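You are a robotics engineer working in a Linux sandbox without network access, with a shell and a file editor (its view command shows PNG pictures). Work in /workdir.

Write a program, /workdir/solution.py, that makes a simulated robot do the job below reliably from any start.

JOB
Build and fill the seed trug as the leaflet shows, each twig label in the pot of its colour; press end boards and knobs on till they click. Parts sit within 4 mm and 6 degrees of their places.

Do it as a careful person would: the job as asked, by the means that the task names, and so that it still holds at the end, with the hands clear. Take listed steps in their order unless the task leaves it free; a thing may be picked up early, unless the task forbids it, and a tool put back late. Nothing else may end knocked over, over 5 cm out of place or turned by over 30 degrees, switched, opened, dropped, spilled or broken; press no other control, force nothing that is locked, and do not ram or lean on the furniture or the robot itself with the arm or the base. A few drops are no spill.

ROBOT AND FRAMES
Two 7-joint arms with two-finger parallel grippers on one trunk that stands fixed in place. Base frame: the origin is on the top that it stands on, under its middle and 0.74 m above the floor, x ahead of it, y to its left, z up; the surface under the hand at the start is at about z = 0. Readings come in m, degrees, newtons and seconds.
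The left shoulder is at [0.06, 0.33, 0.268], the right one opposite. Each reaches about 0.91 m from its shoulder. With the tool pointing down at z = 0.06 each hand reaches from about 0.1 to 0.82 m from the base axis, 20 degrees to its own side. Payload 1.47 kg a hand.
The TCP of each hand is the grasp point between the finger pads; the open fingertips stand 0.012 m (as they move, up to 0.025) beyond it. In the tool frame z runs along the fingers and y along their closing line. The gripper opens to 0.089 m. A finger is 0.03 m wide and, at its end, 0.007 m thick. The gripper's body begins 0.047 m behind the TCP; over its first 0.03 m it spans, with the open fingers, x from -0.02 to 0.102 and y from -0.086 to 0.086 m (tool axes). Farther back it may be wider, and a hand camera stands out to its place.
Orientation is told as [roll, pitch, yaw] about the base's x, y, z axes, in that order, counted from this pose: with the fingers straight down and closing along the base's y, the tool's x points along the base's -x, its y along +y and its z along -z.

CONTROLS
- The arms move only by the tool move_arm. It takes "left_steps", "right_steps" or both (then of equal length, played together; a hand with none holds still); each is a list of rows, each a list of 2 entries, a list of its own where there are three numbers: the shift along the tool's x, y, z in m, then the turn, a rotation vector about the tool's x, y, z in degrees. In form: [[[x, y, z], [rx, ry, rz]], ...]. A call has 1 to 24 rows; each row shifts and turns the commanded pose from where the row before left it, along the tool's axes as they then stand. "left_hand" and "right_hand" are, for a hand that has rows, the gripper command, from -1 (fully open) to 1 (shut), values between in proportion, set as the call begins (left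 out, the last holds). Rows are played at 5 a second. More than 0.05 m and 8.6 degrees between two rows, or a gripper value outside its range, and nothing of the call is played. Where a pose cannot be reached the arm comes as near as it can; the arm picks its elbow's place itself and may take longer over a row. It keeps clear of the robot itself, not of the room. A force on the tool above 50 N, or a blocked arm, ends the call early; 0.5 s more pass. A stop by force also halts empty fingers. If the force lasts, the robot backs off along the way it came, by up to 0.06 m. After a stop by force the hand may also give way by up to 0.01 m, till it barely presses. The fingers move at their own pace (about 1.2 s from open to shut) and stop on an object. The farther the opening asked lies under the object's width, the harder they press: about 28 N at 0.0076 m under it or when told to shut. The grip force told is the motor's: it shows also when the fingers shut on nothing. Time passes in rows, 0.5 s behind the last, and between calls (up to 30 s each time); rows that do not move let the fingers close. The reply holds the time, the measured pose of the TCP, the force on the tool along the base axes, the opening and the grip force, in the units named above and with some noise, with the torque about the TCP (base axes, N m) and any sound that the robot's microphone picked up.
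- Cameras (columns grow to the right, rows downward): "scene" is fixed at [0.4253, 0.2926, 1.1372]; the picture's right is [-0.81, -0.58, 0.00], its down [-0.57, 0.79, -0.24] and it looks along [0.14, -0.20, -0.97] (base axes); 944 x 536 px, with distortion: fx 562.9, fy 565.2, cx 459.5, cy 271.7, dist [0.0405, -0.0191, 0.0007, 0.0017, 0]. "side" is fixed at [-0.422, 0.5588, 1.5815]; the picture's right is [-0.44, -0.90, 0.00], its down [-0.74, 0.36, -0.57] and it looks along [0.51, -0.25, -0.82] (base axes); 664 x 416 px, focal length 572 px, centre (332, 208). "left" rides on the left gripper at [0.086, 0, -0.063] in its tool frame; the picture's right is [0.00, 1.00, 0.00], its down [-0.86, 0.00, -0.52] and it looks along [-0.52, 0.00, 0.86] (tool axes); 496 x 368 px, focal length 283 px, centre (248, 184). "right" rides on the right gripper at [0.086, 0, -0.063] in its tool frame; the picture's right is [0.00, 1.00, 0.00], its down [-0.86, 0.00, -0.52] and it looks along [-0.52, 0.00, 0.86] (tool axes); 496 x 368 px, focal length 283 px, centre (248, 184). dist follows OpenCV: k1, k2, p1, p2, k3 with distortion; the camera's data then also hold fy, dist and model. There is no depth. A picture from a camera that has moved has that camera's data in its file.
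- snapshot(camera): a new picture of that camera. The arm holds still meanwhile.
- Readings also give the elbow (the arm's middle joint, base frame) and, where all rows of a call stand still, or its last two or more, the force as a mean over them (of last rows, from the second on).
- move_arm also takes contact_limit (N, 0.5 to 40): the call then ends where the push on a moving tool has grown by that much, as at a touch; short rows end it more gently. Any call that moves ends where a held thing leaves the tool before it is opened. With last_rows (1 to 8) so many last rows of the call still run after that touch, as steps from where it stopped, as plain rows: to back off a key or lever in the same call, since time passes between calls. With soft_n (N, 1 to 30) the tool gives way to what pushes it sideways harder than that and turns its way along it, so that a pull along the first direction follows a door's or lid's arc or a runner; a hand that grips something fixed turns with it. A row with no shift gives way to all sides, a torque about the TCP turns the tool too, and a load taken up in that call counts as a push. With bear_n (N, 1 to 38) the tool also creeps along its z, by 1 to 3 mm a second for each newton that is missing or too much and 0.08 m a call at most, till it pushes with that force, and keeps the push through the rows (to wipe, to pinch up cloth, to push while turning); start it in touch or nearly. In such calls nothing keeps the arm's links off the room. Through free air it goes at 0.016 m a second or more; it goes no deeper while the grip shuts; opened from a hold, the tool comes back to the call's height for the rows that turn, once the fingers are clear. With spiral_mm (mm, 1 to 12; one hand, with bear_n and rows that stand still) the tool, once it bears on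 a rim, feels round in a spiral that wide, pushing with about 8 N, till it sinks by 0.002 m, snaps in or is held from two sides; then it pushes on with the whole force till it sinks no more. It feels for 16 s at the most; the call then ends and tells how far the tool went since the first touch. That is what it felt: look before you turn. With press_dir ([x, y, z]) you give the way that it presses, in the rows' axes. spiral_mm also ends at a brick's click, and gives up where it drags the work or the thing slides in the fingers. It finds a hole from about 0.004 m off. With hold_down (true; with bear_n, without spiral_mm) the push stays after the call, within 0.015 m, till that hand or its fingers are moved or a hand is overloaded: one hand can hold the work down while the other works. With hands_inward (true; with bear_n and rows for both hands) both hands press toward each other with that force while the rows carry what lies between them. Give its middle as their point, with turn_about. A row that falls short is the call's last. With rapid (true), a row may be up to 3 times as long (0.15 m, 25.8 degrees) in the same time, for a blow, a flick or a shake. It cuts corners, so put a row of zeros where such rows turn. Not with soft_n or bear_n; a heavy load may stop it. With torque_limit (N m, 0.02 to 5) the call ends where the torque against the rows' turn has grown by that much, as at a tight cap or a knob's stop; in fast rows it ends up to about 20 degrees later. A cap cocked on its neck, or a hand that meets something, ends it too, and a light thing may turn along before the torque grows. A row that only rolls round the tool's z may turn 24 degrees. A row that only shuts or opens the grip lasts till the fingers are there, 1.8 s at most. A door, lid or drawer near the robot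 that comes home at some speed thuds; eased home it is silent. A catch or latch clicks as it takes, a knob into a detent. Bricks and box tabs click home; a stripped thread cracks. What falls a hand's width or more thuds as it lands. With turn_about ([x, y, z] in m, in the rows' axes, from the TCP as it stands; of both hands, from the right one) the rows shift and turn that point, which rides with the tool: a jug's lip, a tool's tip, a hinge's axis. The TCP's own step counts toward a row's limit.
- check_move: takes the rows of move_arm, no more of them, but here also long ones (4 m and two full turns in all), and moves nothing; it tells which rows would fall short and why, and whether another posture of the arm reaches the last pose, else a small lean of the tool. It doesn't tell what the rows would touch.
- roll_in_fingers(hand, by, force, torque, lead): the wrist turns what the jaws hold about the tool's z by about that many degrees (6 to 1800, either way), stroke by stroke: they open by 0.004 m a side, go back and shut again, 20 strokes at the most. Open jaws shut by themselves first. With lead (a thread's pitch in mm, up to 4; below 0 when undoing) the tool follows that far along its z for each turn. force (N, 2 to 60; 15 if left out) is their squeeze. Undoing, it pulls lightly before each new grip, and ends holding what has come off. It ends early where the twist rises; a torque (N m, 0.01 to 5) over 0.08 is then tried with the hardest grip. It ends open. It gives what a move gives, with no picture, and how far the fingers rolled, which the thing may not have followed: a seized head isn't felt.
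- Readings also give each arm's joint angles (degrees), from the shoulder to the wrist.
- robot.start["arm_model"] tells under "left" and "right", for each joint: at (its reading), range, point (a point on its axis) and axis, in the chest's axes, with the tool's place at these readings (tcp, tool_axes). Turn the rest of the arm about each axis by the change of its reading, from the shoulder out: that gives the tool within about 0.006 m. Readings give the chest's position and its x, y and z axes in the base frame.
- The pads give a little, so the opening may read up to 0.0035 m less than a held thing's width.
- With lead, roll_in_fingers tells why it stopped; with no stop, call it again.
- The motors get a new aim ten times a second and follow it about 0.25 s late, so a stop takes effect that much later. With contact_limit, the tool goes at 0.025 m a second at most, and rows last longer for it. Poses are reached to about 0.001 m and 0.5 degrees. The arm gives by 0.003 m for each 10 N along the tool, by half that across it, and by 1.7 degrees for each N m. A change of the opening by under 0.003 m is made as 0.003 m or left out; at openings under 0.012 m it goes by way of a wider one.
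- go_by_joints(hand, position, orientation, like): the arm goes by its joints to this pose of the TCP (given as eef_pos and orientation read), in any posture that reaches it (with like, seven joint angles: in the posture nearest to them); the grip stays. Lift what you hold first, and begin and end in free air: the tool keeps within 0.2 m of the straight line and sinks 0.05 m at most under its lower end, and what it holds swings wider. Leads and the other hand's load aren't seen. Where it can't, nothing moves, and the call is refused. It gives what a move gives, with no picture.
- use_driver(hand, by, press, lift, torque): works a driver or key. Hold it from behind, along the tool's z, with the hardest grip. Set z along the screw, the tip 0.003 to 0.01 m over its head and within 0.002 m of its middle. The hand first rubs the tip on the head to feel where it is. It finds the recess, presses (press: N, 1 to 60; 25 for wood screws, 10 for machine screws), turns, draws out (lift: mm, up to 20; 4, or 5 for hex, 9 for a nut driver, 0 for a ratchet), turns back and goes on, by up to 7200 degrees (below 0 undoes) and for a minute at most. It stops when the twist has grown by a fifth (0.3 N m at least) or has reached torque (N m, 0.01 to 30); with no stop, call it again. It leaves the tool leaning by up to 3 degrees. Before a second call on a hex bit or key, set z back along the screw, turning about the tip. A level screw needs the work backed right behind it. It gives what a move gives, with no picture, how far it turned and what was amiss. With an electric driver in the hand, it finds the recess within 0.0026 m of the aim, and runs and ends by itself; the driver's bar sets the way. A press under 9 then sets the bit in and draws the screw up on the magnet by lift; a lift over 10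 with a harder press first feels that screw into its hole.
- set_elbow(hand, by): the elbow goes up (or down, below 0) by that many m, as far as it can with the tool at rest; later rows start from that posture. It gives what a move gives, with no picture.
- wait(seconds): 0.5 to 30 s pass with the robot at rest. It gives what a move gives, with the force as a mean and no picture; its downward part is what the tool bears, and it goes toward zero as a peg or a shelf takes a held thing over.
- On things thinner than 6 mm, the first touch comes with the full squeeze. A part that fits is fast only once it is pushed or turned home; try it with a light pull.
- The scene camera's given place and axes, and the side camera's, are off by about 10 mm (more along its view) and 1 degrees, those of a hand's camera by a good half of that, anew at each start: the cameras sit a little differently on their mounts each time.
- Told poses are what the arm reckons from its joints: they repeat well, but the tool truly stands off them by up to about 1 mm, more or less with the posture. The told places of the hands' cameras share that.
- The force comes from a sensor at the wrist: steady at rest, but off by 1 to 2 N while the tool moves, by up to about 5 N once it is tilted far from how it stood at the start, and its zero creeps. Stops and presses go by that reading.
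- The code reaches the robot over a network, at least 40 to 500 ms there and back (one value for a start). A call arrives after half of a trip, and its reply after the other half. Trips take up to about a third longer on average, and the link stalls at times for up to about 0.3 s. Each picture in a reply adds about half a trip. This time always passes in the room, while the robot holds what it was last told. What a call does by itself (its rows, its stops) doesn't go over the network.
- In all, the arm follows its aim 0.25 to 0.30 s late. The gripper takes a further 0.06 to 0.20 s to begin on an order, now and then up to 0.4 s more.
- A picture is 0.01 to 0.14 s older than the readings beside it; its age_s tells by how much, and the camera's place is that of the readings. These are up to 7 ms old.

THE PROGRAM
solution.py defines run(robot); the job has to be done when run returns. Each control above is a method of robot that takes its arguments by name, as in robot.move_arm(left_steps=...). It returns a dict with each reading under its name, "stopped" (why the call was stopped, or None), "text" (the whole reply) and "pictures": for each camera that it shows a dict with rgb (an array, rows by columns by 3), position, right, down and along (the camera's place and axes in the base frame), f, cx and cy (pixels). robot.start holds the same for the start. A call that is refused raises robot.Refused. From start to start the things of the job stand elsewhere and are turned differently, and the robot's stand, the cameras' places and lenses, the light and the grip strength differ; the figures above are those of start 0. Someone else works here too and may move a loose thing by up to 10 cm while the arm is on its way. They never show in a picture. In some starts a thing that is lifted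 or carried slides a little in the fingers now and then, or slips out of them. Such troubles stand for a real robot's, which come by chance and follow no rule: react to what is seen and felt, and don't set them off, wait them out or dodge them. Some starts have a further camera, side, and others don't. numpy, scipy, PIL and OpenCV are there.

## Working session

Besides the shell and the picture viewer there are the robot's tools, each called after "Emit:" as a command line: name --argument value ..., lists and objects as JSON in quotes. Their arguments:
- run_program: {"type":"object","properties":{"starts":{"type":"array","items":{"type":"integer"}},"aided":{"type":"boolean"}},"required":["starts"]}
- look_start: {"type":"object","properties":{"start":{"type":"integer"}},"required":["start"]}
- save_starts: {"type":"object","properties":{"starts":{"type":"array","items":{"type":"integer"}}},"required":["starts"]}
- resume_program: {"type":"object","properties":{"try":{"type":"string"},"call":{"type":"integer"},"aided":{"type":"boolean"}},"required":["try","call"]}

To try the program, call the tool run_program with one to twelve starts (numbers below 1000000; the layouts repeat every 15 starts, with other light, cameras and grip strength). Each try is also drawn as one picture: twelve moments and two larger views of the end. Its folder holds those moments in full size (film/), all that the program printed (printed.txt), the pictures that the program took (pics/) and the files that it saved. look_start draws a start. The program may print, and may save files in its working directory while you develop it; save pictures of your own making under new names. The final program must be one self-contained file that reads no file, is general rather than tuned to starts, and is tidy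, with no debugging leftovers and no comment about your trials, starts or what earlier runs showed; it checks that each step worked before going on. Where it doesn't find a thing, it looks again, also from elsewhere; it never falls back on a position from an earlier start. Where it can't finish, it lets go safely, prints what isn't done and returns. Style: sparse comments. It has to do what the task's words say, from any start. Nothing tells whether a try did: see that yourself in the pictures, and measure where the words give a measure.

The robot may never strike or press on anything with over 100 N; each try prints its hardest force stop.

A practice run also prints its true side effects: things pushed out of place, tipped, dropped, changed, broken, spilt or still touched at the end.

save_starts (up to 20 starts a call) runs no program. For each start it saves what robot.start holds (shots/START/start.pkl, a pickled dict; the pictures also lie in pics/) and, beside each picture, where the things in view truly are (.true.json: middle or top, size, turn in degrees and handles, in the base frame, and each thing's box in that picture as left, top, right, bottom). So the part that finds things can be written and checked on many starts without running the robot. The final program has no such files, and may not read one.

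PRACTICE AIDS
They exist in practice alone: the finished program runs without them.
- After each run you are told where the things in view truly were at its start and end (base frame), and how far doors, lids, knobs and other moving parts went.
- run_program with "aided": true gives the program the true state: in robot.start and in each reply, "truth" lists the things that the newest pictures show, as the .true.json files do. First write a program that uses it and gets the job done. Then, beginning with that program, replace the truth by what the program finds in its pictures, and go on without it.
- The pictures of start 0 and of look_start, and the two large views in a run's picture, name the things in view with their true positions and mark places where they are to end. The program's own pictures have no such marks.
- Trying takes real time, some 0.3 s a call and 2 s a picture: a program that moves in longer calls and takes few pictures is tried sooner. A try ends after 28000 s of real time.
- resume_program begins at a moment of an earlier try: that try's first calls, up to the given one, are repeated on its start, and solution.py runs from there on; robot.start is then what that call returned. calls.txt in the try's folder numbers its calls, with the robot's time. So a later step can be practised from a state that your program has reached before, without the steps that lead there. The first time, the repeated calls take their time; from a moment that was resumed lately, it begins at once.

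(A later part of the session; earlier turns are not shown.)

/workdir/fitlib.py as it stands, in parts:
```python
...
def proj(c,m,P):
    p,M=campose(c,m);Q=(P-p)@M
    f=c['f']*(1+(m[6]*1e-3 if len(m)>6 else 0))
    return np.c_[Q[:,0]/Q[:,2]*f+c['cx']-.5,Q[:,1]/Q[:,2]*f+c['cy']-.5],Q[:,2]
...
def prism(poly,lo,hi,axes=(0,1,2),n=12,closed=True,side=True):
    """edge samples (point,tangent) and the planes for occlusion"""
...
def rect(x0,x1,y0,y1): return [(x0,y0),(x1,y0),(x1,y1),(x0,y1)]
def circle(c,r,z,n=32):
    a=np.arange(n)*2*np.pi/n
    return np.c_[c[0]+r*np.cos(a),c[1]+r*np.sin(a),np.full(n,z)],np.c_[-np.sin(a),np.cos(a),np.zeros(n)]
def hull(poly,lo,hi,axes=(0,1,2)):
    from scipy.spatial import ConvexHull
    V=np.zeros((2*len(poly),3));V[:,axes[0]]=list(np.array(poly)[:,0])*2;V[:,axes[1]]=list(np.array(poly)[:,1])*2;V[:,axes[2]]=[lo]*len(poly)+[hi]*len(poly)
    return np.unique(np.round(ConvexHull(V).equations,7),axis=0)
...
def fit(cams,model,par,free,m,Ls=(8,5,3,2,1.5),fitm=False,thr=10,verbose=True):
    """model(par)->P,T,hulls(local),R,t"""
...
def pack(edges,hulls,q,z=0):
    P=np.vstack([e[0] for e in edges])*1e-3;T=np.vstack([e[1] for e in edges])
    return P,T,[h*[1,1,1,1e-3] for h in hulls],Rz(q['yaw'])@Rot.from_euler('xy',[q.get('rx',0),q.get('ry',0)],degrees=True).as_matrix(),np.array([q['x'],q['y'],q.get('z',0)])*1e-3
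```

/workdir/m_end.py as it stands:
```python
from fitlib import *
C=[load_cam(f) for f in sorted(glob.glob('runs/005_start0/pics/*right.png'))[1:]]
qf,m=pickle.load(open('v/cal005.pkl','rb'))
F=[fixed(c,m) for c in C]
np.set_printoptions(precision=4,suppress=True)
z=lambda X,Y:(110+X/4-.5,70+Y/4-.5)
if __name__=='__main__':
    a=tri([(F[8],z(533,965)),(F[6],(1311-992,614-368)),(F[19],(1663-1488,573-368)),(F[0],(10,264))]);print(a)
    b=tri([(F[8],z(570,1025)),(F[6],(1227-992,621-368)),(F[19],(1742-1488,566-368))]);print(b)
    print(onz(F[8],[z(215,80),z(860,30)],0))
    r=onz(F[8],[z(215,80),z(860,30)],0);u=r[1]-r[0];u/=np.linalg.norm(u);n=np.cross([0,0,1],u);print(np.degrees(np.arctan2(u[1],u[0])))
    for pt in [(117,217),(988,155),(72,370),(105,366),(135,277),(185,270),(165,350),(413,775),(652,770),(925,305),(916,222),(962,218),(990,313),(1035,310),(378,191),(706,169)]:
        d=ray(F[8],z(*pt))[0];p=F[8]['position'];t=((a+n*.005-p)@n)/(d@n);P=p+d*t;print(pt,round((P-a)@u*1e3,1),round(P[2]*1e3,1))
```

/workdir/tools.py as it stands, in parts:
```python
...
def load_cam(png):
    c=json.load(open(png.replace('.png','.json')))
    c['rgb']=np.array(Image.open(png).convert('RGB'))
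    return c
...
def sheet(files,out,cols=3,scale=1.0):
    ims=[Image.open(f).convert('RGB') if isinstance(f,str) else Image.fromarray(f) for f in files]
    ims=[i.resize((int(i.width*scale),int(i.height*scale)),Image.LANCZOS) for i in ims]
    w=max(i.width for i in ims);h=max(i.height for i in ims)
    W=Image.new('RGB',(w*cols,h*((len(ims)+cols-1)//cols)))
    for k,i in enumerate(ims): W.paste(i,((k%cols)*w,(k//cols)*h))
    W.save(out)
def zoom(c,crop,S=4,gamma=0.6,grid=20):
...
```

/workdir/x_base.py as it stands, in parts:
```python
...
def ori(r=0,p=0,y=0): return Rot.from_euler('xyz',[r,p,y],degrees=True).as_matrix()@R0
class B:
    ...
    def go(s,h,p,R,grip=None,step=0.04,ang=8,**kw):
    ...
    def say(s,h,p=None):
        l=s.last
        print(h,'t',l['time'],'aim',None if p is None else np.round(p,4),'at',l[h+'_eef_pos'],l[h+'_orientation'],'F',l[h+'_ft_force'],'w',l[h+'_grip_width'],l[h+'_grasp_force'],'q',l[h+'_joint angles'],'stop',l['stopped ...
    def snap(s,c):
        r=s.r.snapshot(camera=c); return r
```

View /workdir/v/b.png

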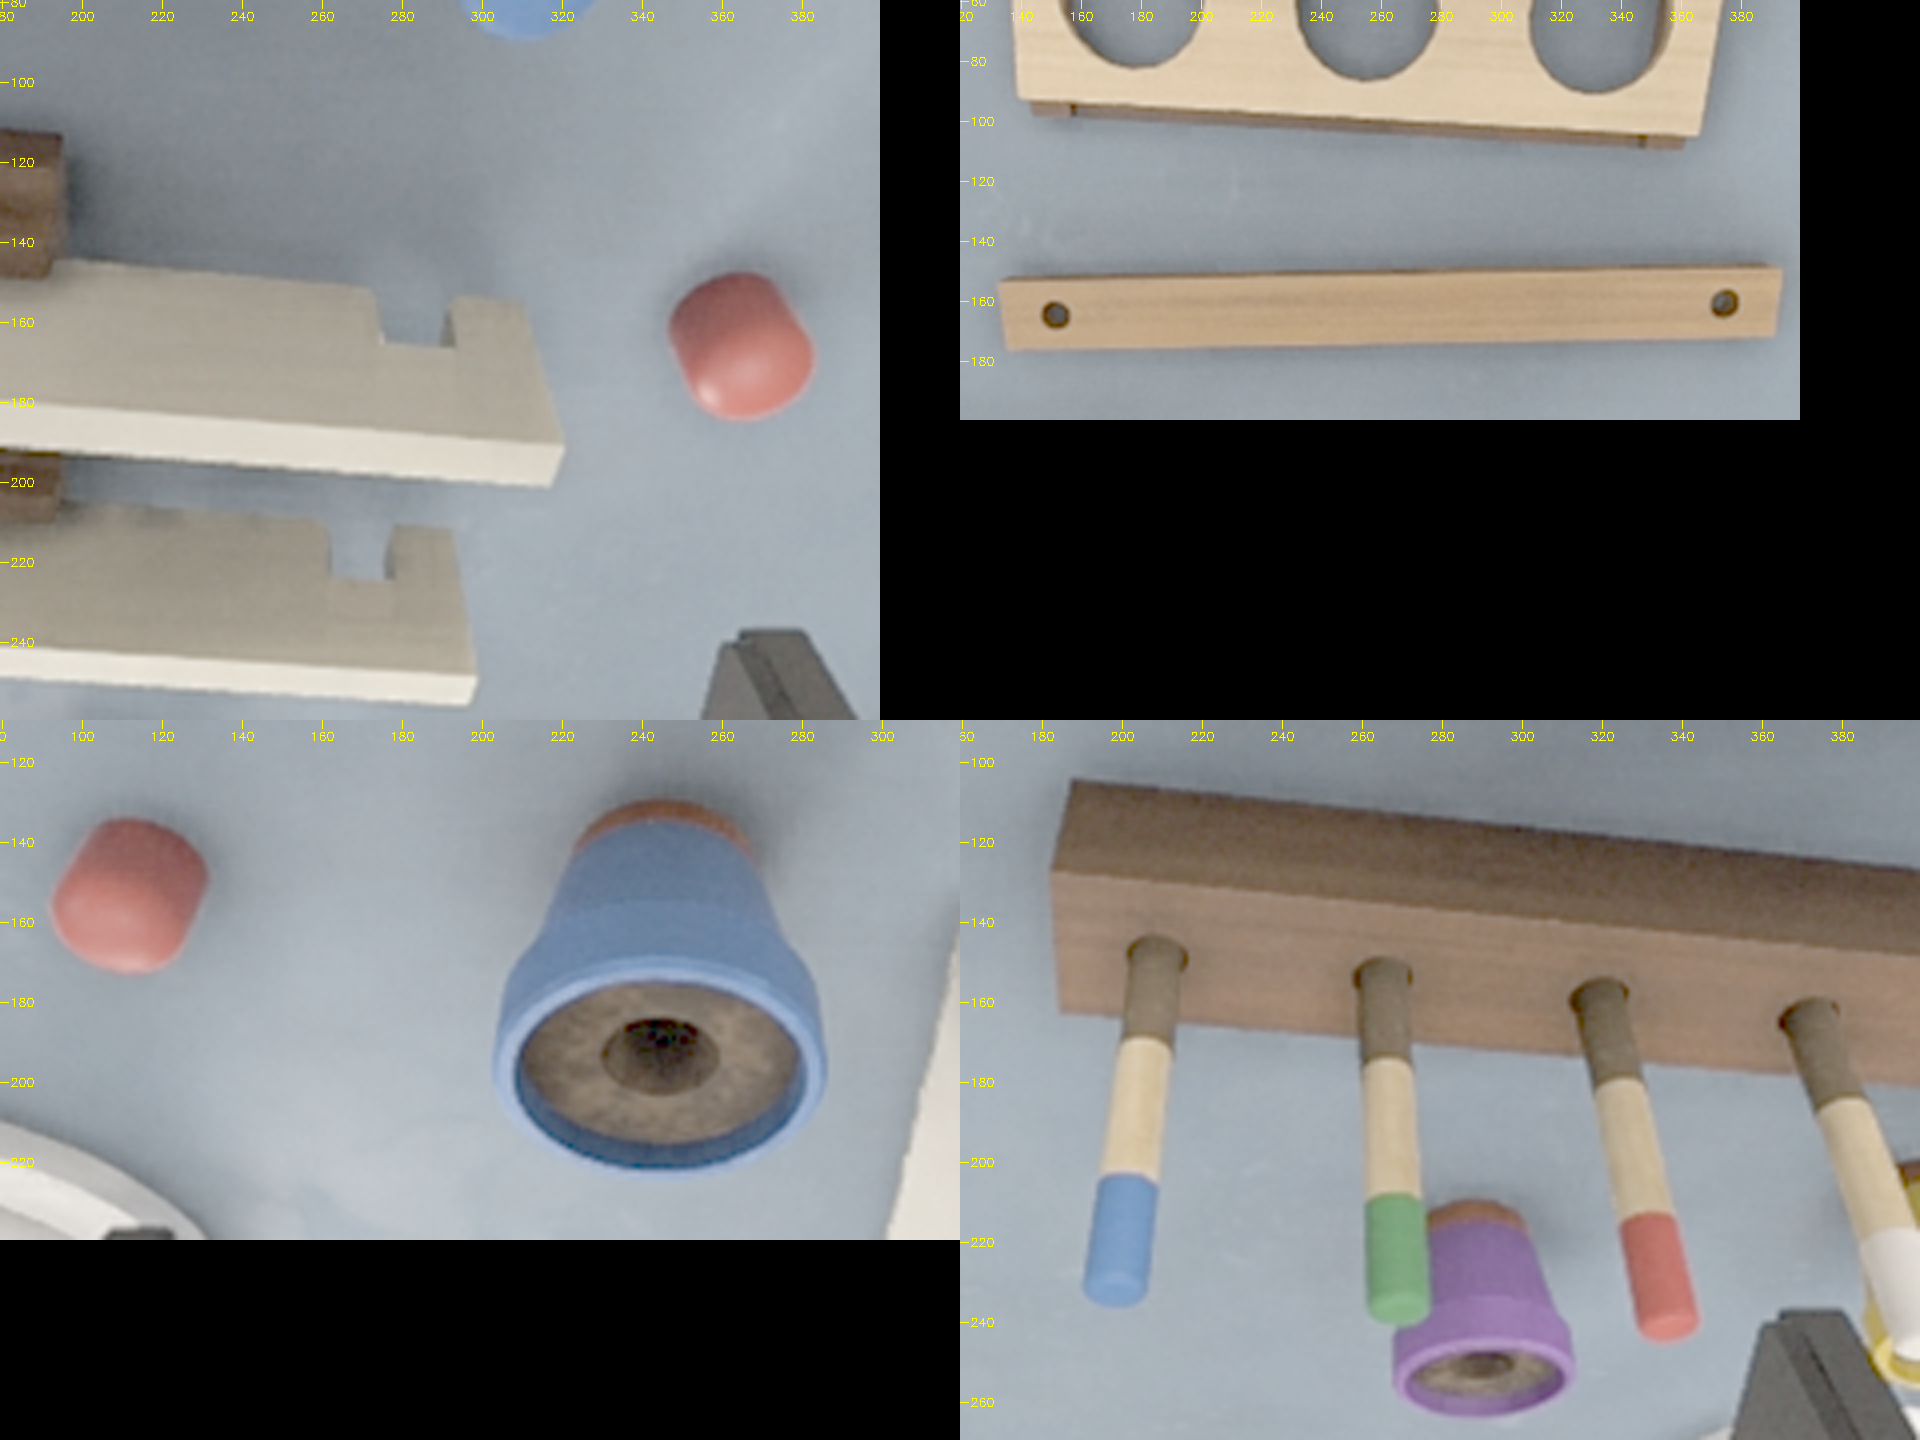

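```bash
cd /workdir; cat > m_rest.py <<'EOF'
from m_end import *
def slat(q):
    a,b,H,n0,n1,nh,t=[q[k] for k in 'a b H n0 n1 nh t'.split()]
    half=[(n0,b),(n0,nh),(n1,nh),(n1,b),(a,b),(a,H)]
    poly=half+[(-x,z) for x,z in half[::-1]];ax=(0,2,1)
    E=[prism(poly,-t,t,ax,n=[3,3,3,3,5,24,5,3,3,3,3,20])]
    Hs=[hull(rect(-n0,n0,b,H),-t,t,ax),hull(rect(-a,a,nh,H),-t,t,ax),hull(rect(n1,a,b,H),-t,t,ax),hull(rect(-a,-n1,b,H),-t,t,ax),hull(rect(-50,50,0,20),-12,12,ax)]
    return pack(E,Hs,q)
q=dict(x=189,y=-46,yaw=-6,rx=0,a=123,b=12,H=46,n0=99.5,n1=110.5,nh=25,t=4)
cams=[C[i] for i in (5,11,12,20,21,15)]
q,_=fit(cams,slat,q,['x','y','yaw','rx'],m,Ls=(3,2),thr=4)
q,_=fit(cams,slat,q,[k for k in q],m,Ls=(4,3,2,1.5),thr=4)
def plate(q):
    E=[prism(rect(-q['a'],q['a'],-q['b'],q['b']),q['z0'],q['z1'],n=16)]
    for i in (-1,0,1):
        for j in (-1,1): E.append(circle((i*q['px'],j*q['py']),q['r'],q['z1']))
    return pack(E,[hull(rect(-q['a'],q['a'],-q['b'],q['b']),q['z0'],q['z1'])],q)
print(onz(F[4],[(192,183),(310,189),(198,250),(291,253)],.015)-[.772,-.035,0])
q=dict(x=772,y=-35,yaw=-3,a=99,b=65,z0=9,z1=15,px=64,py=33,r=20)
cams=[C[i] for i in (4,6,13,14,22,9,0)]
q,_=fit(cams,plate,q,['x','y','yaw','px','py','r'],m,Ls=(5,3,2))
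q,_=fit(cams,plate,q,[k for k in q],m,Ls=(2,1.5))
def handle(q):
    E=[prism(rect(-q['a'],q['a'],-q['b'],q['b']),0,q['z1'],n=[20,4,20,4])]+[circle((s*q['px'],0),q['r'],q['z1'],16) for s in (-1,1)]
    return pack(E,[hull(rect(-q['a'],q['a'],-q['b'],q['b']),0,q['z1'])],q)
h=onz(F[13],[(151.5,164.5),(374,160.5)],.01)*1e3;print(h)
q=dict(x=h.mean(0)[0],y=h.mean(0)[1],yaw=np.degrees(np.arctan2(*(h[1]-h[0])[1::-1])),a=121,b=11,z1=10,px=105,r=4.5)
cams=[C[i] for i in (4,6,13,14,19,8)]
q,_=fit(cams,handle,q,[k for k in q],m,Ls=(4,3,2,1.5),thr=5)
def pot(q):
    E=[circle((0,0),q['r'],q['h'],40),circle((0,0),q['ri'],q['h'],40),circle((0,0),q['rf'],q['hf'],24)]
    return pack(E,[],q)
q=dict(x=229,y=-213,yaw=0,r=23.3,ri=21,h=46.5,rf=8.5,hf=41)
q,_=fit([C[15],C[16],C[11]],pot,q,[k for k in q if k!='yaw'],m,Ls=(3,2,1.5),thr=5)
def prof(c,ctr,pts):
    # silhouette point -> (r,z) on the plane through the axis, facing the camera
    p=c['position'];n=np.r_[p[:2]-ctr,0];n/=np.linalg.norm(n);u=np.cross([0,0,1],n)
    for pt in pts:
        d=ray(c,pt)[0];P=p+d*((np.r_[ctr,0]-p)@n)/(d@n);print(pt,np.round([(P-np.r_[ctr,0])@u*1e3,P[2]*1e3],1),end='; ')
    print()
prof(F[16],np.array([q['x'],q['y']])*1e-3,[(223,142),(267,142),(215,166),(274,166),(205,182),(284,182),(203,197),(286,197)])
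k=tri([(F[5],(244,182)),(F[12],(365,166)),(F[10],(182,255)),(F[1],(111,95)),(F[20],(60,46))]);print('knob',k)
prof(F[12],k[:2],[(347,162),(383,168),(365,147),(365,184)])
prof(F[5],k[:2],[(227,182),(262,182)])
prof(F[21],np.array([.286,.025]),[(198,230),(190,230),(207,230),(201,206),(207,172),(209,149)])
EOF
python3 m_rest.py
```

```text
x=188.16±0.05 y=-46.04±0.07 yaw=-6.17±0.02 rx=-0.07±0.10 | m [ 1.53  2.79 -7.73  0.11 -0.04 -0.09] [] n 329 med 0.235
x=188.28±0.06 y=-46.02±0.08 yaw=-6.14±0.02 rx=-0.05±0.12 a=122.92±0.07 b=11.92±0.22 H=45.71±0.04 n0=99.40±0.11 n1=110.73±0.13 nh=26.00±0.21 t=4.01±0.03 | m [ 1.53  2.79 -7.73  0.11 -0.04 -0.09] [] n 341 med 0.152
[[-0.0702 -0.031   0.015 ]
 [-0.0655  0.0392  0.015 ]
 [-0.0042 -0.0352  0.015 ]
 [-0.0005  0.0342  0.015 ]]
x=771.64±0.02 y=-35.34±0.02 yaw=-3.18±0.02 px=66.08±0.03 py=34.98±0.03 r=20.46±0.02 | m [ 1.53  2.79 -7.73  0.11 -0.04 -0.09] [] n 1036 med 0.174
x=771.43±0.04 y=-35.37±0.02 yaw=-3.17±0.02 a=98.96±0.05 b=64.83±0.03 z0=9.53±0.13 z1=15.24±0.04 px=66.04±0.04 py=34.94±0.03 r=20.45±0.02 | m [ 1.53  2.79 -7.73  0.11 -0.04 -0.09] [] n 1039 med 0.157
[[ 671.7353 -159.6512   10.    ]
 [ 882.7253 -156.6029   10.    ]]
x=777.31±0.06 y=-158.16±0.05 yaw=0.88±0.03 a=121.85±0.10 b=10.92±0.04 z1=11.97±0.08 px=105.01±0.07 r=4.62±0.05 | m [ 1.53  2.79 -7.73  0.11 -0.04 -0.09] [] n 406 med 0.17
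x=228.73±0.03 y=-212.49±0.04 r=22.18±0.04 ri=20.22±0.03 h=46.49±0.06 rf=8.29±0.05 hf=41.58±0.09 | m [ 1.53  2.79 -7.73  0.11 -0.04 -0.09] [] n 318 med 0.107
(223, 142) [15.  -5.7]; (267, 142) [-14.9  -6.2]; (215, 166) [18.5 18.5]; (274, 166) [-18.  18.]; (205, 182) [23.2 32.4]; (284, 182) [-23.   31.8]; (203, 197) [23.1 44.1]; (286, 197) [-23.1  43.5]; 
knob [ 0.3494 -0.0674  0.0082]
(347, 162) [ 8.7 -3.4]; (383, 168) [-9.5 16.7]; (365, 147) [-6.4 -9.7]; (365, 184) [ 4.3 23.2]; 
(227, 182) [10.6  9. ]; (262, 182) [-10.7   8.1]; 
(198, 230) [ 0.5 90.8]; (190, 230) [ 4.8 91.3]; (207, 230) [-4.5 90.2]; (201, 206) [ 0.5 74.5]; (207, 172) [-0.5 47.4]; (209, 149) [ 0.1 26. ]; 
```

```bash
cd /workdir
cat x_base.py > solution.py; cat >> solution.py <<'EOF'
cam=np.array([0.086,0,-0.063]); al=np.array([-0.517,0,0.856])
def run(robot):
    b=B(robot)
    b.go('left',[0.42,0.25,0.3],ori(0,0,0))
    b.go('right',[0.42,-0.1,0.33],ori(0,0,-90))
    b.go('right',[0.42,-0.1,0.33],ori(0,0,-180))
    b.go('right',[0.42,-0.1,0.33],ori(0,0,-270))
    R=ori(0,-45,-270)
    c=np.array([0.42,0.25,0.37])-R@al*0.3
    b.go('right',c-R@cam,R)
    for yaw in (0,90,180):
        b.go('left',[0.42,0.25,0.3],ori(0,0,yaw))
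        for g in (-1,0,0.8):
            b.last=robot.move_arm(left_steps=[[[0,0,0],[0,0,0]]],left_hand=g); b.say('left'); b.snap('right')
            b.snap('left') if yaw==0 else None
    for g in (-0.5,0.5,0.6,0.7,0.9,1.0,-1):
        b.last=robot.move_arm(left_steps=[[[0,0,0],[0,0,0]]],left_hand=g); print(g,b.last['left_grip_width'],b.last['time'])
    for rows in ([[[0.3,0,0],[0,0,0]]],[[[0.5,0,0.2],[0,0,0]]],[[[0,0,0],[0,0,170]],[[0,0,0],[0,0,170]]],[[[0,0.55,0],[0,0,0]]]):
        r=robot.check_move(left_steps=rows); print({k:v for k,v in r.items() if k not in('truth',)})
    for i in range(6):
        b.last=robot.move_arm(left_steps=[[[0.03,0,0],[0,0,0]]]); b.say('left')
    b.last=robot.wait(seconds=0.5); b.say('left')
    b.last=robot.wait(seconds=1.5); b.say('left')
EOF
```

```text
(no output)
```

Emit:
run_program --starts '[0]' --aided true

```text
start 0: the program ran to its end; ended at 51 s after 48 calls; force stops 0; side effects: none; picture: runs/006_start0/film.png
truly, at the start (base frame, m): trug floor middle [0.509, 0.02, 0.016], turned 0.0 degrees; side slat middle [0.189, -0.046, 0.029], turned 174.0 degrees; side slat middle [0.183, -0.098, 0.029], turned 174.0 degrees; pot plate middle [0.772, -0.035, 0.012], turned 177.0 degrees; red thumb pot middle [0.835, 0.201, 0.023], turned 154.0 degrees; red twig label middle [0.207, 0.035, 0.049], turned 173.0 degrees; yellow thumb pot middle [0.1, 0.133, 0.023], turned -73.0 degrees; yellow twig label middle [0.088, 0.05, 0.049], turned 173.0 degrees; blue thumb pot middle [0.229, -0.213, 0.023], turned -89.0 degrees; blue twig label middle [0.286, 0.025, 0.049], turned 173.0 degrees; purple thumb pot middle [0.216, 0.153, 0.023], turned 89.0 degrees; purple twig label middle [0.128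, 0.045, 0.049], turned 173.0 degrees; white thumb pot middle [0.503, 0.222, 0.023], turned 51.0 degrees; white twig label middle [0.167, 0.04, 0.049], turned 173.0 degrees; green thumb pot middle [0.62, 0.287, 0.023], turned 168.0 degrees; green twig label middle [0.247, 0.03, 0.049], turned 173.0 degrees
truly, at the end (base frame, m): trug floor middle [0.509, 0.02, 0.016], turned 0.0 degrees; side slat middle [0.189, -0.046, 0.029], turned 174.0 degrees; side slat middle [0.183, -0.098, 0.029], turned 174.0 degrees; pot plate middle [0.772, -0.035, 0.012], turned 177.0 degrees; red thumb pot middle [0.835, 0.201, 0.023], turned 154.0 degrees; red twig label middle [0.207, 0.035, 0.049], turned 173.0 degrees; yellow thumb pot middle [0.1, 0.133, 0.023], turned -73.0 degrees; yellow twig label middle [0.088, 0.05, 0.049], turned 173.0 degrees; blue thumb pot middle [0.229, -0.213, 0.023], turned -89.0 degrees; blue twig label middle [0.286, 0.025, 0.049], turned 173.0 degrees; purple thumb pot middle [0.216, 0.153, 0.023], turned 89.0 degrees; purple twig label middle [0.128, 0.045, 0.049], turned 173.0 degrees; white thumb pot middle [0.503, 0.222, 0.023], turned 51.0 degrees; white twig label middle [0.167, 0.04, 0.049], turned 173.0 degrees; green thumb pot middle [0.62, 0.287, 0.023], turned 168.0 degrees; green twig label middle [0.247, 0.03, 0.049], turned 173.0 degrees
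887 43.0
{'stopped': None, 'text': 'every row is in reach', 'every row is in reach': '', 'pictures': {}}
{'stopped': None, 'text': 'left hand would fall short: row 1 (row 1: the arm is stretched; short by 0.166 m and 0.0 degrees; no clear posture reaches the last pose from here)', 'left hand would fall short': 'row 1 (row 1: the arm is stretched; short by 0.166 m and 0.0 degrees; no clear posture reaches the last pose from here)', 'pictures': {}}
{'stopped': None, 'text': "left hand would fall short: row 2 (row 2: the arm would meet the robot's body; short by 0.0 m and 79.0 degrees; another posture of the arm reaches the last pose)", 'left hand would fall short': "row 2 (row 2: the arm would meet the robot's body; short by 0.0 m and 79.0 degrees; another posture of the arm reaches the last pose)", 'pictures': {}}
{'stopped': None, 'text': 'left hand would fall short: row 1 (row 1: the arm would meet the other arm; short by 0.386 m and 0.0 degrees; no clear posture reaches the last pose from here)', 'left hand would fall short': 'row 1 (row 1: the arm would meet the other arm; short by 0.386 m and 0.0 degrees; no clear posture reaches the last pose from here)', 'pictures': {}}
left t 44.0 aim None at [0.4508, 0.2505, 0.2998] [0.1, 0.0, -179.8] F [0.4, -0.2, -0.1] w 0.0887 0.1 q [30.6, -16.3, -16.8, 121.2, -4.8, 74.5, 15.9] stop None pics []
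left t 44.8 aim None at [0.4801, 0.2501, 0.3005] [0.1, 0.0, -179.8] F [0.2, 0.6, -0.3] w 0.0887 0.1 q [30.4, -10.5, -17.9, 115.7, -3.3, 74.3, 13.8] stop None pics []
left t 45.6 aim None at [0.5105, 0.2504, 0.3007] [0.1, 0.0, -179.8] F [0.3, -0.2, -0.3] w 0.0887 0.0 q [29.8, -4.5, -19.0, 109.7, -1.5, 74.5, 11.5] stop None pics []
left t 46.6 aim None at [0.54, 0.2503, 0.2997] [0.1, 0.1, -179.9] F [0.1, 0.0, -0.6] w 0.0887 0.0 q [28.9, 1.4, -19.7, 103.6, 0.5, 75.0, 9.2] stop None pics []
left t 47.4 aim None at [0.5699, 0.2495, 0.3006] [0.1, 0.0, -179.8] F [0.5, 0.0, -0.4] w 0.0887 0.2 q [27.6, 7.7, -20.2, 96.3, 2.8, 76.5, 7.1] stop None pics []
left t 48.2 aim None at [0.6, 0.2505, 0.3005] [0.1, 0.1, -179.8] F [0.2, 0.0, -0.7] w 0.0887 0.1 q [25.8, 14.1, -20.3, 88.4, 5.0, 78.4, 5.2] stop None pics []
left t 49.2 aim None at [0.5998, 0.2503, 0.3004] [0.1, 0.1, -179.8] F [0.2, -0.1, -0.6] w 0.0887 0.0 q [25.8, 13.9, -20.3, 88.6, 5.0, 78.2, 5.2] stop None pics []
left t 51.3 aim None at [0.5998, 0.2503, 0.3004] [0.1, 0.1, -179.8] F [0.2, -0.1, -0.6] w 0.0887 0.1 q [25.8, 14.0, -20.3, 88.6, 5.0, 78.2, 5.2] stop None pics []
```

```bash
cd /workdir; grep -E "^-?[0-9]" runs/006_start0/printed.txt; sed -n 6,10p runs/006_start0/printed.txt | cut -c1-150; python3 -c "
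from fitlib import *
qf,m=pickle.load(open('v/cal005.pkl','rb'))
fs=sorted(glob.glob('runs/006_start0/pics/*right.png'))[1:]
out=[]
for k in (0,1,2,3,5):
    c=load_cam(fs[k])
    # rectify on the plane y=0.25 : 2.5 px per mm
    X,Z=np.meshgrid(np.arange(-120,120,.65),np.arange(230,-35,-.65))
    P=np.c_[.42+X.ravel()*1e-3,np.full(X.size,.25),.3+Z.ravel()*1e-3]
    uv,_=proj(c,m,P);uv=uv.astype(np.float32).reshape(*X.shape,2)
    im=cv2.remap(c['rgb'],uv[...,0],uv[...,1],cv2.INTER_CUBIC);im=(255*(im/255.)**.6).astype(np.uint8)
    for x in range(-100,101,20): cv2.line(im,(int((x+120)/.65),400),(int((x+120)/.65),407),(255,255,0));
    for z in range(-20,221,20): cv2.line(im,(0,int((230-z)/.65)),(8,int((230-z)/.65)),(255,255,0));cv2.putText(im,str(z),(10,int((230-z)/.65)+4),0,.35,(255,255,0))
    out.append(im)
sheet(out,'v/a.png',3,1.6)
"
```

```text
-0.5 0.0666 35.1
0.5 0.0224 36.7
0.6 0.0177 37.7
0.7 0.0136 38.7
0.9 0.0051 39.8
1.0 0.0 40.8
-1 0.0887 43.0
left t 12.8 aim [0.42 0.25 0.3 ] at [0.4199, 0.25, 0.3] [0.0, 0.0, 0.0] F [0.0, 0.0, -0.5] w 0.0887 0.1 q [66.3, -31.3, -42.6, 125.4, -20.9, 79.4, -14
left t 13.7 aim None at [0.4199, 0.25, 0.3] [0.0, 0.0, 0.1] F [0.1, -0.1, -0.4] w 0.0887 0.2 q [66.3, -31.3, -42.6, 125.4, -20.9, 79.4, -147.8] stop N
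left t 15.2 aim None at [0.4199, 0.25, 0.3] [0.0, 0.0, 0.0] F [0.2, -0.1, -0.4] w 0.0439 0.0 q [66.3, -31.3, -42.6, 125.4, -20.9, 79.4, -147.8] stop N
left t 16.8 aim None at [0.42, 0.25, 0.2999] [0.0, 0.0, 0.1] F [0.0, -0.2, -0.6] w 0.0085 0.0 q [66.3, -31.3, -42.6, 125.4, -20.9, 79.4, -147.8] stop 
left t 20.0 aim [0.42 0.25 0.3 ] at [0.4201, 0.2504, 0.2997] [0.2, 0.0, 89.6] F [0.4, -0.5, -0.4] w 0.0082 0.1 q [46.9, -24.8, -28.4, 126.0, -11.8, 76
```

View /workdir/v/a.png

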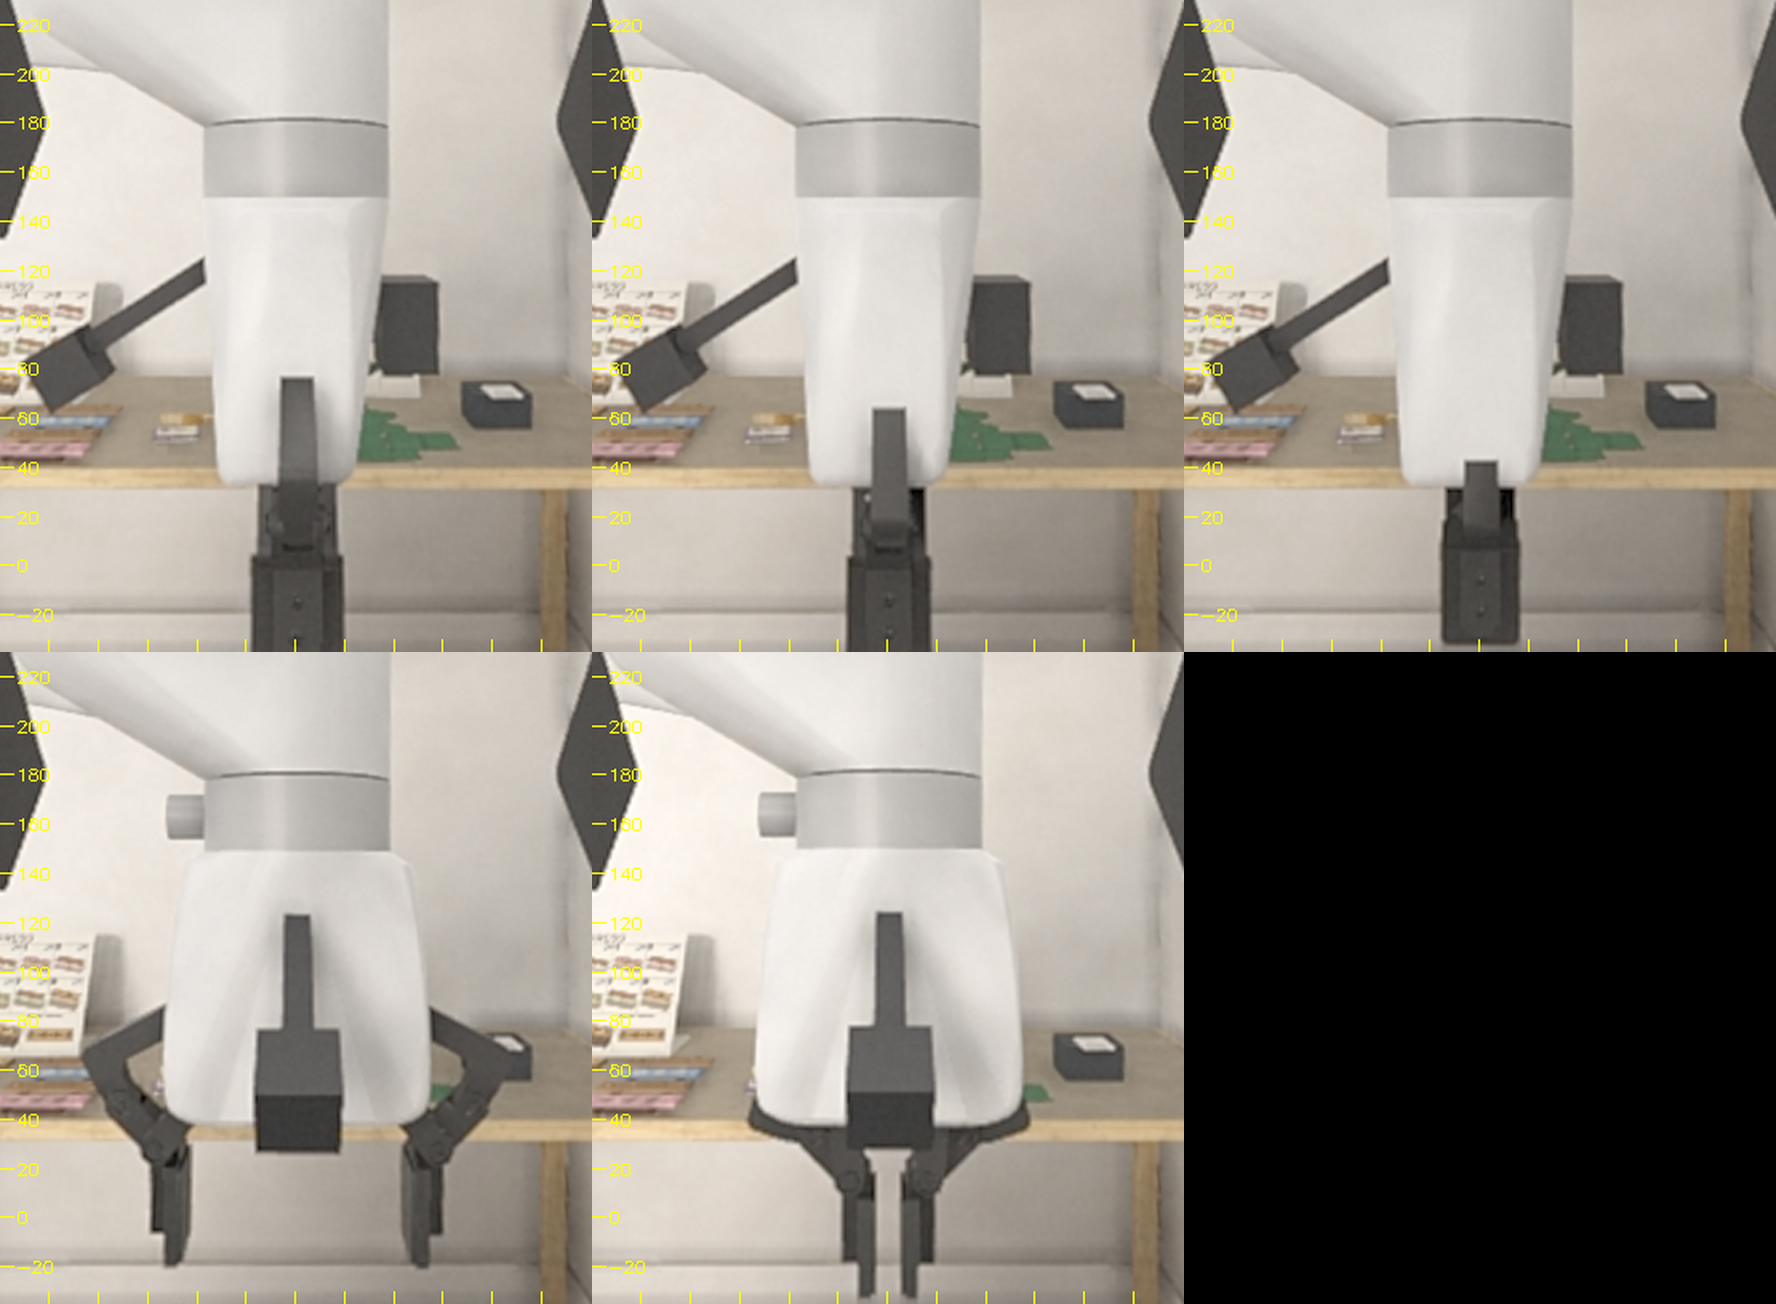

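```bash
cd /workdir
python3 -c "
import pickle,numpy as np
from scipy.spatial.transform import Rotation as Rot
np.set_printoptions(precision=4,suppress=True,linewidth=150)
for s in (0,7):
  d=pickle.load(open(f'shots/{s}/start.pkl','rb'))
  for h in ('left','right'):
    m=d['arm_model'][h];P=np.array(m['point']+[m['tcp']]);A=np.array(m['axis']+m['tool_axes'])
    for i in range(7):
        R=Rot.from_rotvec(-np.radians(m['at'][i])*A[i]/np.linalg.norm(A[i])).as_matrix()
        P[i+1:]=(P[i+1:]-P[i])@R.T+P[i];A[i+1:]=A[i+1:]@R.T
    print(h,P.round(4).tolist());print(A.round(2).tolist())
"; ls -l --time-style=full-iso runs/005_start0/solution.py runs/005_start0/film.png runs/005_start0/pics/000_left.png; ls -ld --time-style=full-iso runs/*
```

```text
left [[0.06, 0.33, 0.0], [0.06, 0.33, 0.0], [0.0601, 0.33, 0.293], [0.1125, 0.33, 0.2931], [0.0351, 0.33, 0.6356], [0.0351, 0.33, 0.6356], [-0.0409, 0.33, 0.7326], [-0.0409, 0.33, 0.8824]]
[[0.0, 0.0, -1.0], [0.0, 1.0, 0.0], [-0.0, -0.0, -1.0], [-0.0, 1.0, -0.0], [-0.0, -0.0, -1.0], [0.0, 1.0, -0.0], [-0.0, -0.0, -1.0], [-1.0, 0.0, -0.0], [-0.0, -1.0, 0.0], [0.0, 0.0, 1.0]]
right [[0.06, -0.33, 0.0], [0.06, -0.33, 0.0], [0.06, -0.33, 0.2931], [0.1125, -0.33, 0.293], [0.035, -0.33, 0.6355], [0.035, -0.33, 0.6355], [-0.041, -0.33, 0.7326], [-0.0409, -0.33, 0.8824]]
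[[0.0, 0.0, 1.0], [0.0, 1.0, 0.0], [0.0, 0.0, 1.0], [-0.0, 1.0, -0.0], [0.0, 0.0, 1.0], [-0.0, 1.0, -0.0], [0.0, -0.0, 1.0], [-1.0, -0.0, 0.0], [0.0, -1.0, -0.0], [0.0, -0.0, 1.0]]
left [[0.06, 0.33, 0.0], [0.06, 0.33, 0.0], [0.06, 0.33, 0.293], [0.1125, 0.33, 0.293], [0.0349, 0.3299, 0.6356], [0.0349, 0.3299, 0.6356], [-0.041, 0.3299, 0.7326], [-0.041, 0.33, 0.8824]]
[[0.0, 0.0, -1.0], [-0.0, 1.0, 0.0], [0.0, 0.0, -1.0], [-0.0, 1.0, 0.0], [0.0, 0.0, -1.0], [0.0, 1.0, 0.0], [0.0, 0.0, -1.0], [-1.0, 0.0, -0.0], [-0.0, -1.0, -0.0], [-0.0, -0.0, 1.0]]
right [[0.06, -0.33, 0.0], [0.06, -0.33, 0.0], [0.06, -0.33, 0.2931], [0.1125, -0.3299, 0.293], [0.035, -0.3299, 0.6355], [0.035, -0.3299, 0.6355], [-0.041, -0.33, 0.7326], [-0.041, -0.3299, 0.8824]]
[[0.0, 0.0, 1.0], [0.0, 1.0, 0.0], [0.0, -0.0, 1.0], [-0.0, 1.0, 0.0], [0.0, -0.0, 1.0], [-0.0, 1.0, 0.0], [0.0, -0.0, 1.0], [-1.0, -0.0, 0.0], [0.0, -1.0, -0.0], [0.0, -0.0, 1.0]]
-rw-r--r-- 1 agent agent 1495038 1970-01-01 00:00:00.000000000 +0000 runs/005_start0/film.png
-rw-r--r-- 1 agent agent  224995 1970-01-01 00:00:00.000000000 +0000 runs/005_start0/pics/000_left.png
-rw-r--r-- 1 agent agent    3407 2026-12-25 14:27:38.012616744 +0000 runs/005_start0/solution.py
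drwxr-xr-x 3 agent agent 4096 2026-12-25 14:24:38.550256604 +0000 runs/002_start13
drwxr-xr-x 4 agent agent 4096 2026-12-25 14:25:22.446258455 +0000 runs/003_start0
drwxr-xr-x 4 agent agent 4096 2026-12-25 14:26:04.474260228 +0000 runs/004_start3
drwxr-xr-x 4 agent agent 4096 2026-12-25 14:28:26.966266238 +0000 runs/005_start0
drwxr-xr-x 4 agent agent 4096 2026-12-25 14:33:25.358278824 +0000 runs/006_start0
```

```bash
cd /workdir; cat > m_col.py <<'EOF'
from fitlib import *
np.set_printoptions(precision=2,suppress=True,linewidth=170)
def table(c):
    im=cv2.GaussianBlur(c['rgb'].astype(np.float32),(0,0),1.5)[::3,::3].reshape(-1,3)+2
    br=np.log(im[:,2]/im[:,0]);k=(br>.2)&(br<1)&(im[:,1]>30);return np.median(im[k],0),k.mean()
def feat(c,pts,t):
    im=cv2.GaussianBlur(c['rgb'].astype(np.float32),(0,0),.7)+2
    v=np.log(np.array([im[y,x] for x,y in pts])/t);return np.c_[v[:,0]-v[:,1],v[:,2]-v[:,1],v.mean(1)]
for s in range(15):
    print(s,[ (n,table(load_cam(f'shots/{s}/pics/000_{n}.png'))[0].round().astype(int).tolist()) for n in ('scene','left','right')])
C=[load_cam(f) for f in sorted(glob.glob('runs/005_start0/pics/*right.png'))[1:]]
print([table(c)[0].round().astype(int).tolist() for c in C[::2]])
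t=table(C[15])[0]
for n,i,pts in [('floor',0,[(245,150),(200,200)]),('plate',4,[(250,220),(250,160)]),('handle',13,[(250,162)]),('slat top',12,[(250,191)]),('slat side',12,[(240,165)]),('rack',8,[(240,105),(240,92)]),('end',8,[(240,180),(250,266)]),('end dark',7,[(310,230),(225,240)]),('dowel',8,[(243,290)]),('knob',12,[(365,172),(362,155)]),('blue pot',16,[(245,150),(245,172)]),('soil',16,[(270,195)]),('paper',16,[(420,165),(470,290)]),('lab blue',21,[(200,215)]),('lab green',21,[(268,222)]),('lab red',21,[(333,225)]),('lab white',21,[(396,230)]),('lab purple',21,[(459,232)]),('lab wood',21,[(203,185)]),('bark',21,[(207,158)]),('purple pot',21,[(290,228)]),('yellow',11,[(40,27)]),('green pot',0,[(480,280)]),('white pot',0,[(443,175)]),('finger',0,[(100,300)]),('shadow',1,[(115,145),(250,181)])]:
    print(n,feat(C[i],pts,t).tolist().__repr__() if 0 else ' '.join(map(str,feat(C[i],pts,t))))
EOF
python3 m_col.py
```

```text
0 [('scene', [71, 82, 88]), ('left', [67, 78, 89]), ('right', [76, 89, 99])]
1 [('scene', [79, 93, 104]), ('left', [85, 104, 116]), ('right', [81, 100, 112])]
2 [('scene', [58, 72, 83]), ('left', [77, 94, 106]), ('right', [75, 91, 101])]
3 [('scene', [87, 103, 113]), ('left', [101, 118, 127]), ('right', [89, 104, 109])]
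4 [('scene', [84, 105, 122]), ('left', [74, 95, 112]), ('right', [66, 86, 101])]
5 [('scene', [56, 63, 80]), ('left', [72, 45, 94]), ('right', [104, 118, 130])]
6 [('scene', [89, 104, 116]), ('left', [92, 112, 129]), ('right', [83, 105, 123])]
7 [('scene', [76, 90, 99]), ('left', [73, 83, 92]), ('right', [80, 92, 103])]
8 [('scene', [74, 90, 107]), ('left', [92, 116, 140]), ('right', [82, 100, 119])]
9 [('scene', [75, 89, 101]), ('left', [77, 94, 106]), ('right', [74, 90, 100])]
10 [('scene', [54, 68, 79]), ('left', [63, 78, 92]), ('right', [68, 84, 99])]
11 [('scene', [77, 95, 108]), ('left', [61, 71, 77]), ('right', [100, 119, 133])]
12 [('scene', [78, 95, 113]), ('left', [55, 69, 82]), ('right', [65, 84, 97])]
13 [('scene', [81, 97, 109]), ('left', [82, 96, 106]), ('right', [87, 104, 114])]
14 [('scene', [83, 99, 111]), ('left', [77, 90, 100]), ('right', [91, 104, 114])]
[[72, 83, 93], [77, 89, 99], [70, 82, 91], [71, 83, 92], [77, 89, 100], [69, 80, 89], [67, 77, 87], [57, 66, 73], [78, 89, 100], [80, 93, 104], [82, 95, 107], [80, 93, 103]]
floor [ 0.34 -0.47  0.36] [ 0.37 -0.58  0.22]
plate [ 0.39 -0.54  0.19] [ 0.41 -0.53  0.08]
handle [ 0.56 -0.68 -0.29]
slat top [ 0.22 -0.28  0.54]
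slat side [ 0.26 -0.33 -0.23]
rack [ 0.53 -0.5  -1.24] [ 0.6  -0.54 -1.86]
end [-0.19 -0.41 -0.57] [ 0.06 -0.37 -0.44]
end dark [-0.25 -0.34 -0.05] [-0.19 -0.29 -0.06]
dowel [ 0.48 -0.62 -0.32]
knob [ 0.93 -0.25 -0.08] [ 1.21 -0.19 -1.28]
blue pot [-0.29  0.37 -0.97] [-0.22  0.35 -0.12]
soil [ 0.4  -0.37 -0.87]
paper [ 0.21 -0.22  0.42] [ 0.21 -0.23  0.59]
lab blue [-0.44  0.43 -0.27]
lab green [-0.58 -0.84 -0.66]
lab red [ 1.43 -0.34 -0.8 ]
lab white [ 0.21 -0.22  0.47]
lab purple [ 0.67  0.67 -0.08]
lab wood [ 0.37 -0.55  0.31]
bark [ 0.46 -0.54 -0.99]
purple pot [ 0.65  0.73 -0.72]
yellow [ 0.38 -1.37  0.09]
green pot [-0.62 -0.81 -0.91]
white pot [ 0.21 -0.22  0.55]
finger [ 0.2  -0.23 -1.35]
shadow [ 0.05 -0.04 -0.16] [ 0.03 -0.03 -1.2 ]
```

```bash
cd /workdir; cat > m_fix.py <<'EOF'
from m_end import *
def box(q):
    r=rect(-q['a'],q['a'],-q['b'],q['b']);return pack([prism(r,0,q['h'],n=10)],[hull(r,0,q['h'])],q)
def bx(q,cams,Ls=(6,4,3,2)): return fit([C[i] for i in cams],box,q,[k for k in q],m,Ls=Ls,thr=5)[0]
q1=bx(dict(x=518.4,y=-135,yaw=5.7,a=60,b=47,h=16),(6,7,8,19,9,22))
q2=bx(dict(x=187,y=37.5,yaw=-7,a=118,b=15,h=26),(20,21,11,18,10))
q3=bx(dict(x=185.5,y=-72,yaw=-6.1,a=50,b=38,h=20),(11,12,20,15,21))
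print('leaflet',onz(F[8],[(30,184),(415,184)],0),onz(F[15],[(314,182)],0),onz(F[16],[(326,156),(296,283)],0),onz(F[13],[(186,214),(197,358)],0))
print('mast',onz(F[20],[(401,135),(440,85)],0.0),onz(F[11],[(87,110)],0))
print('base',onz(F[16],[(135,240),(0,208),(70,208)],0.012))
sheet([zoom(C[20],(170,0,496,220),3),zoom(C[11],(0,50,326,270),3)],'v/a.png',2)
a=load_cam('runs/003_start0/pics/003_scene.png');b=load_cam('runs/003_start0/pics/000_side.png')
sheet([zoom(a,(690,370,944,536),3),zoom(b,(430,180,640,400),3),zoom(C[20],(170,0,496,220),2),zoom(C[11],(0,50,326,270),2)],'v/a.png',2)
EOF
python3 m_fix.py
```

```text
x=518.39±0.09 y=-134.88±0.07 yaw=5.77±0.11 a=59.86±0.09 b=47.81±0.06 h=17.28±0.12 | m [ 1.53  2.79 -7.73  0.11 -0.04 -0.09] [] n 195 med 0.073
x=186.82±0.10 y=37.35±0.06 yaw=-7.10±0.05 a=118.05±0.09 b=17.06±0.05 h=25.75±0.07 | m [ 1.53  2.79 -7.73  0.11 -0.04 -0.09] [] n 217 med 0.088
x=186.54±0.14 y=-71.18±0.09 yaw=-6.06±0.15 a=48.17±0.15 b=39.84±0.09 h=22.76±0.11 | m [ 1.53  2.79 -7.73  0.11 -0.04 -0.09] [] n 124 med 0.154
leaflet [[ 0.2714 -0.2234 -0.    ]
 [ 0.7068 -0.2204  0.    ]] [[ 0.2785 -0.2153  0.    ]] [[ 0.284  -0.2199  0.    ]
 [ 0.2876 -0.4154  0.    ]] [[ 0.6987 -0.2148  0.    ]
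 [ 0.6996 -0.4077  0.    ]]
mast [[ 0.0456  0.0123  0.    ]
 [ 0.0238 -0.0353  0.    ]] [[ 0.0473 -0.016   0.    ]]
base [[ 0.1326 -0.3051  0.012 ]
 [ 0.0427 -0.2612  0.012 ]
 [ 0.0958 -0.2612  0.012 ]]
```

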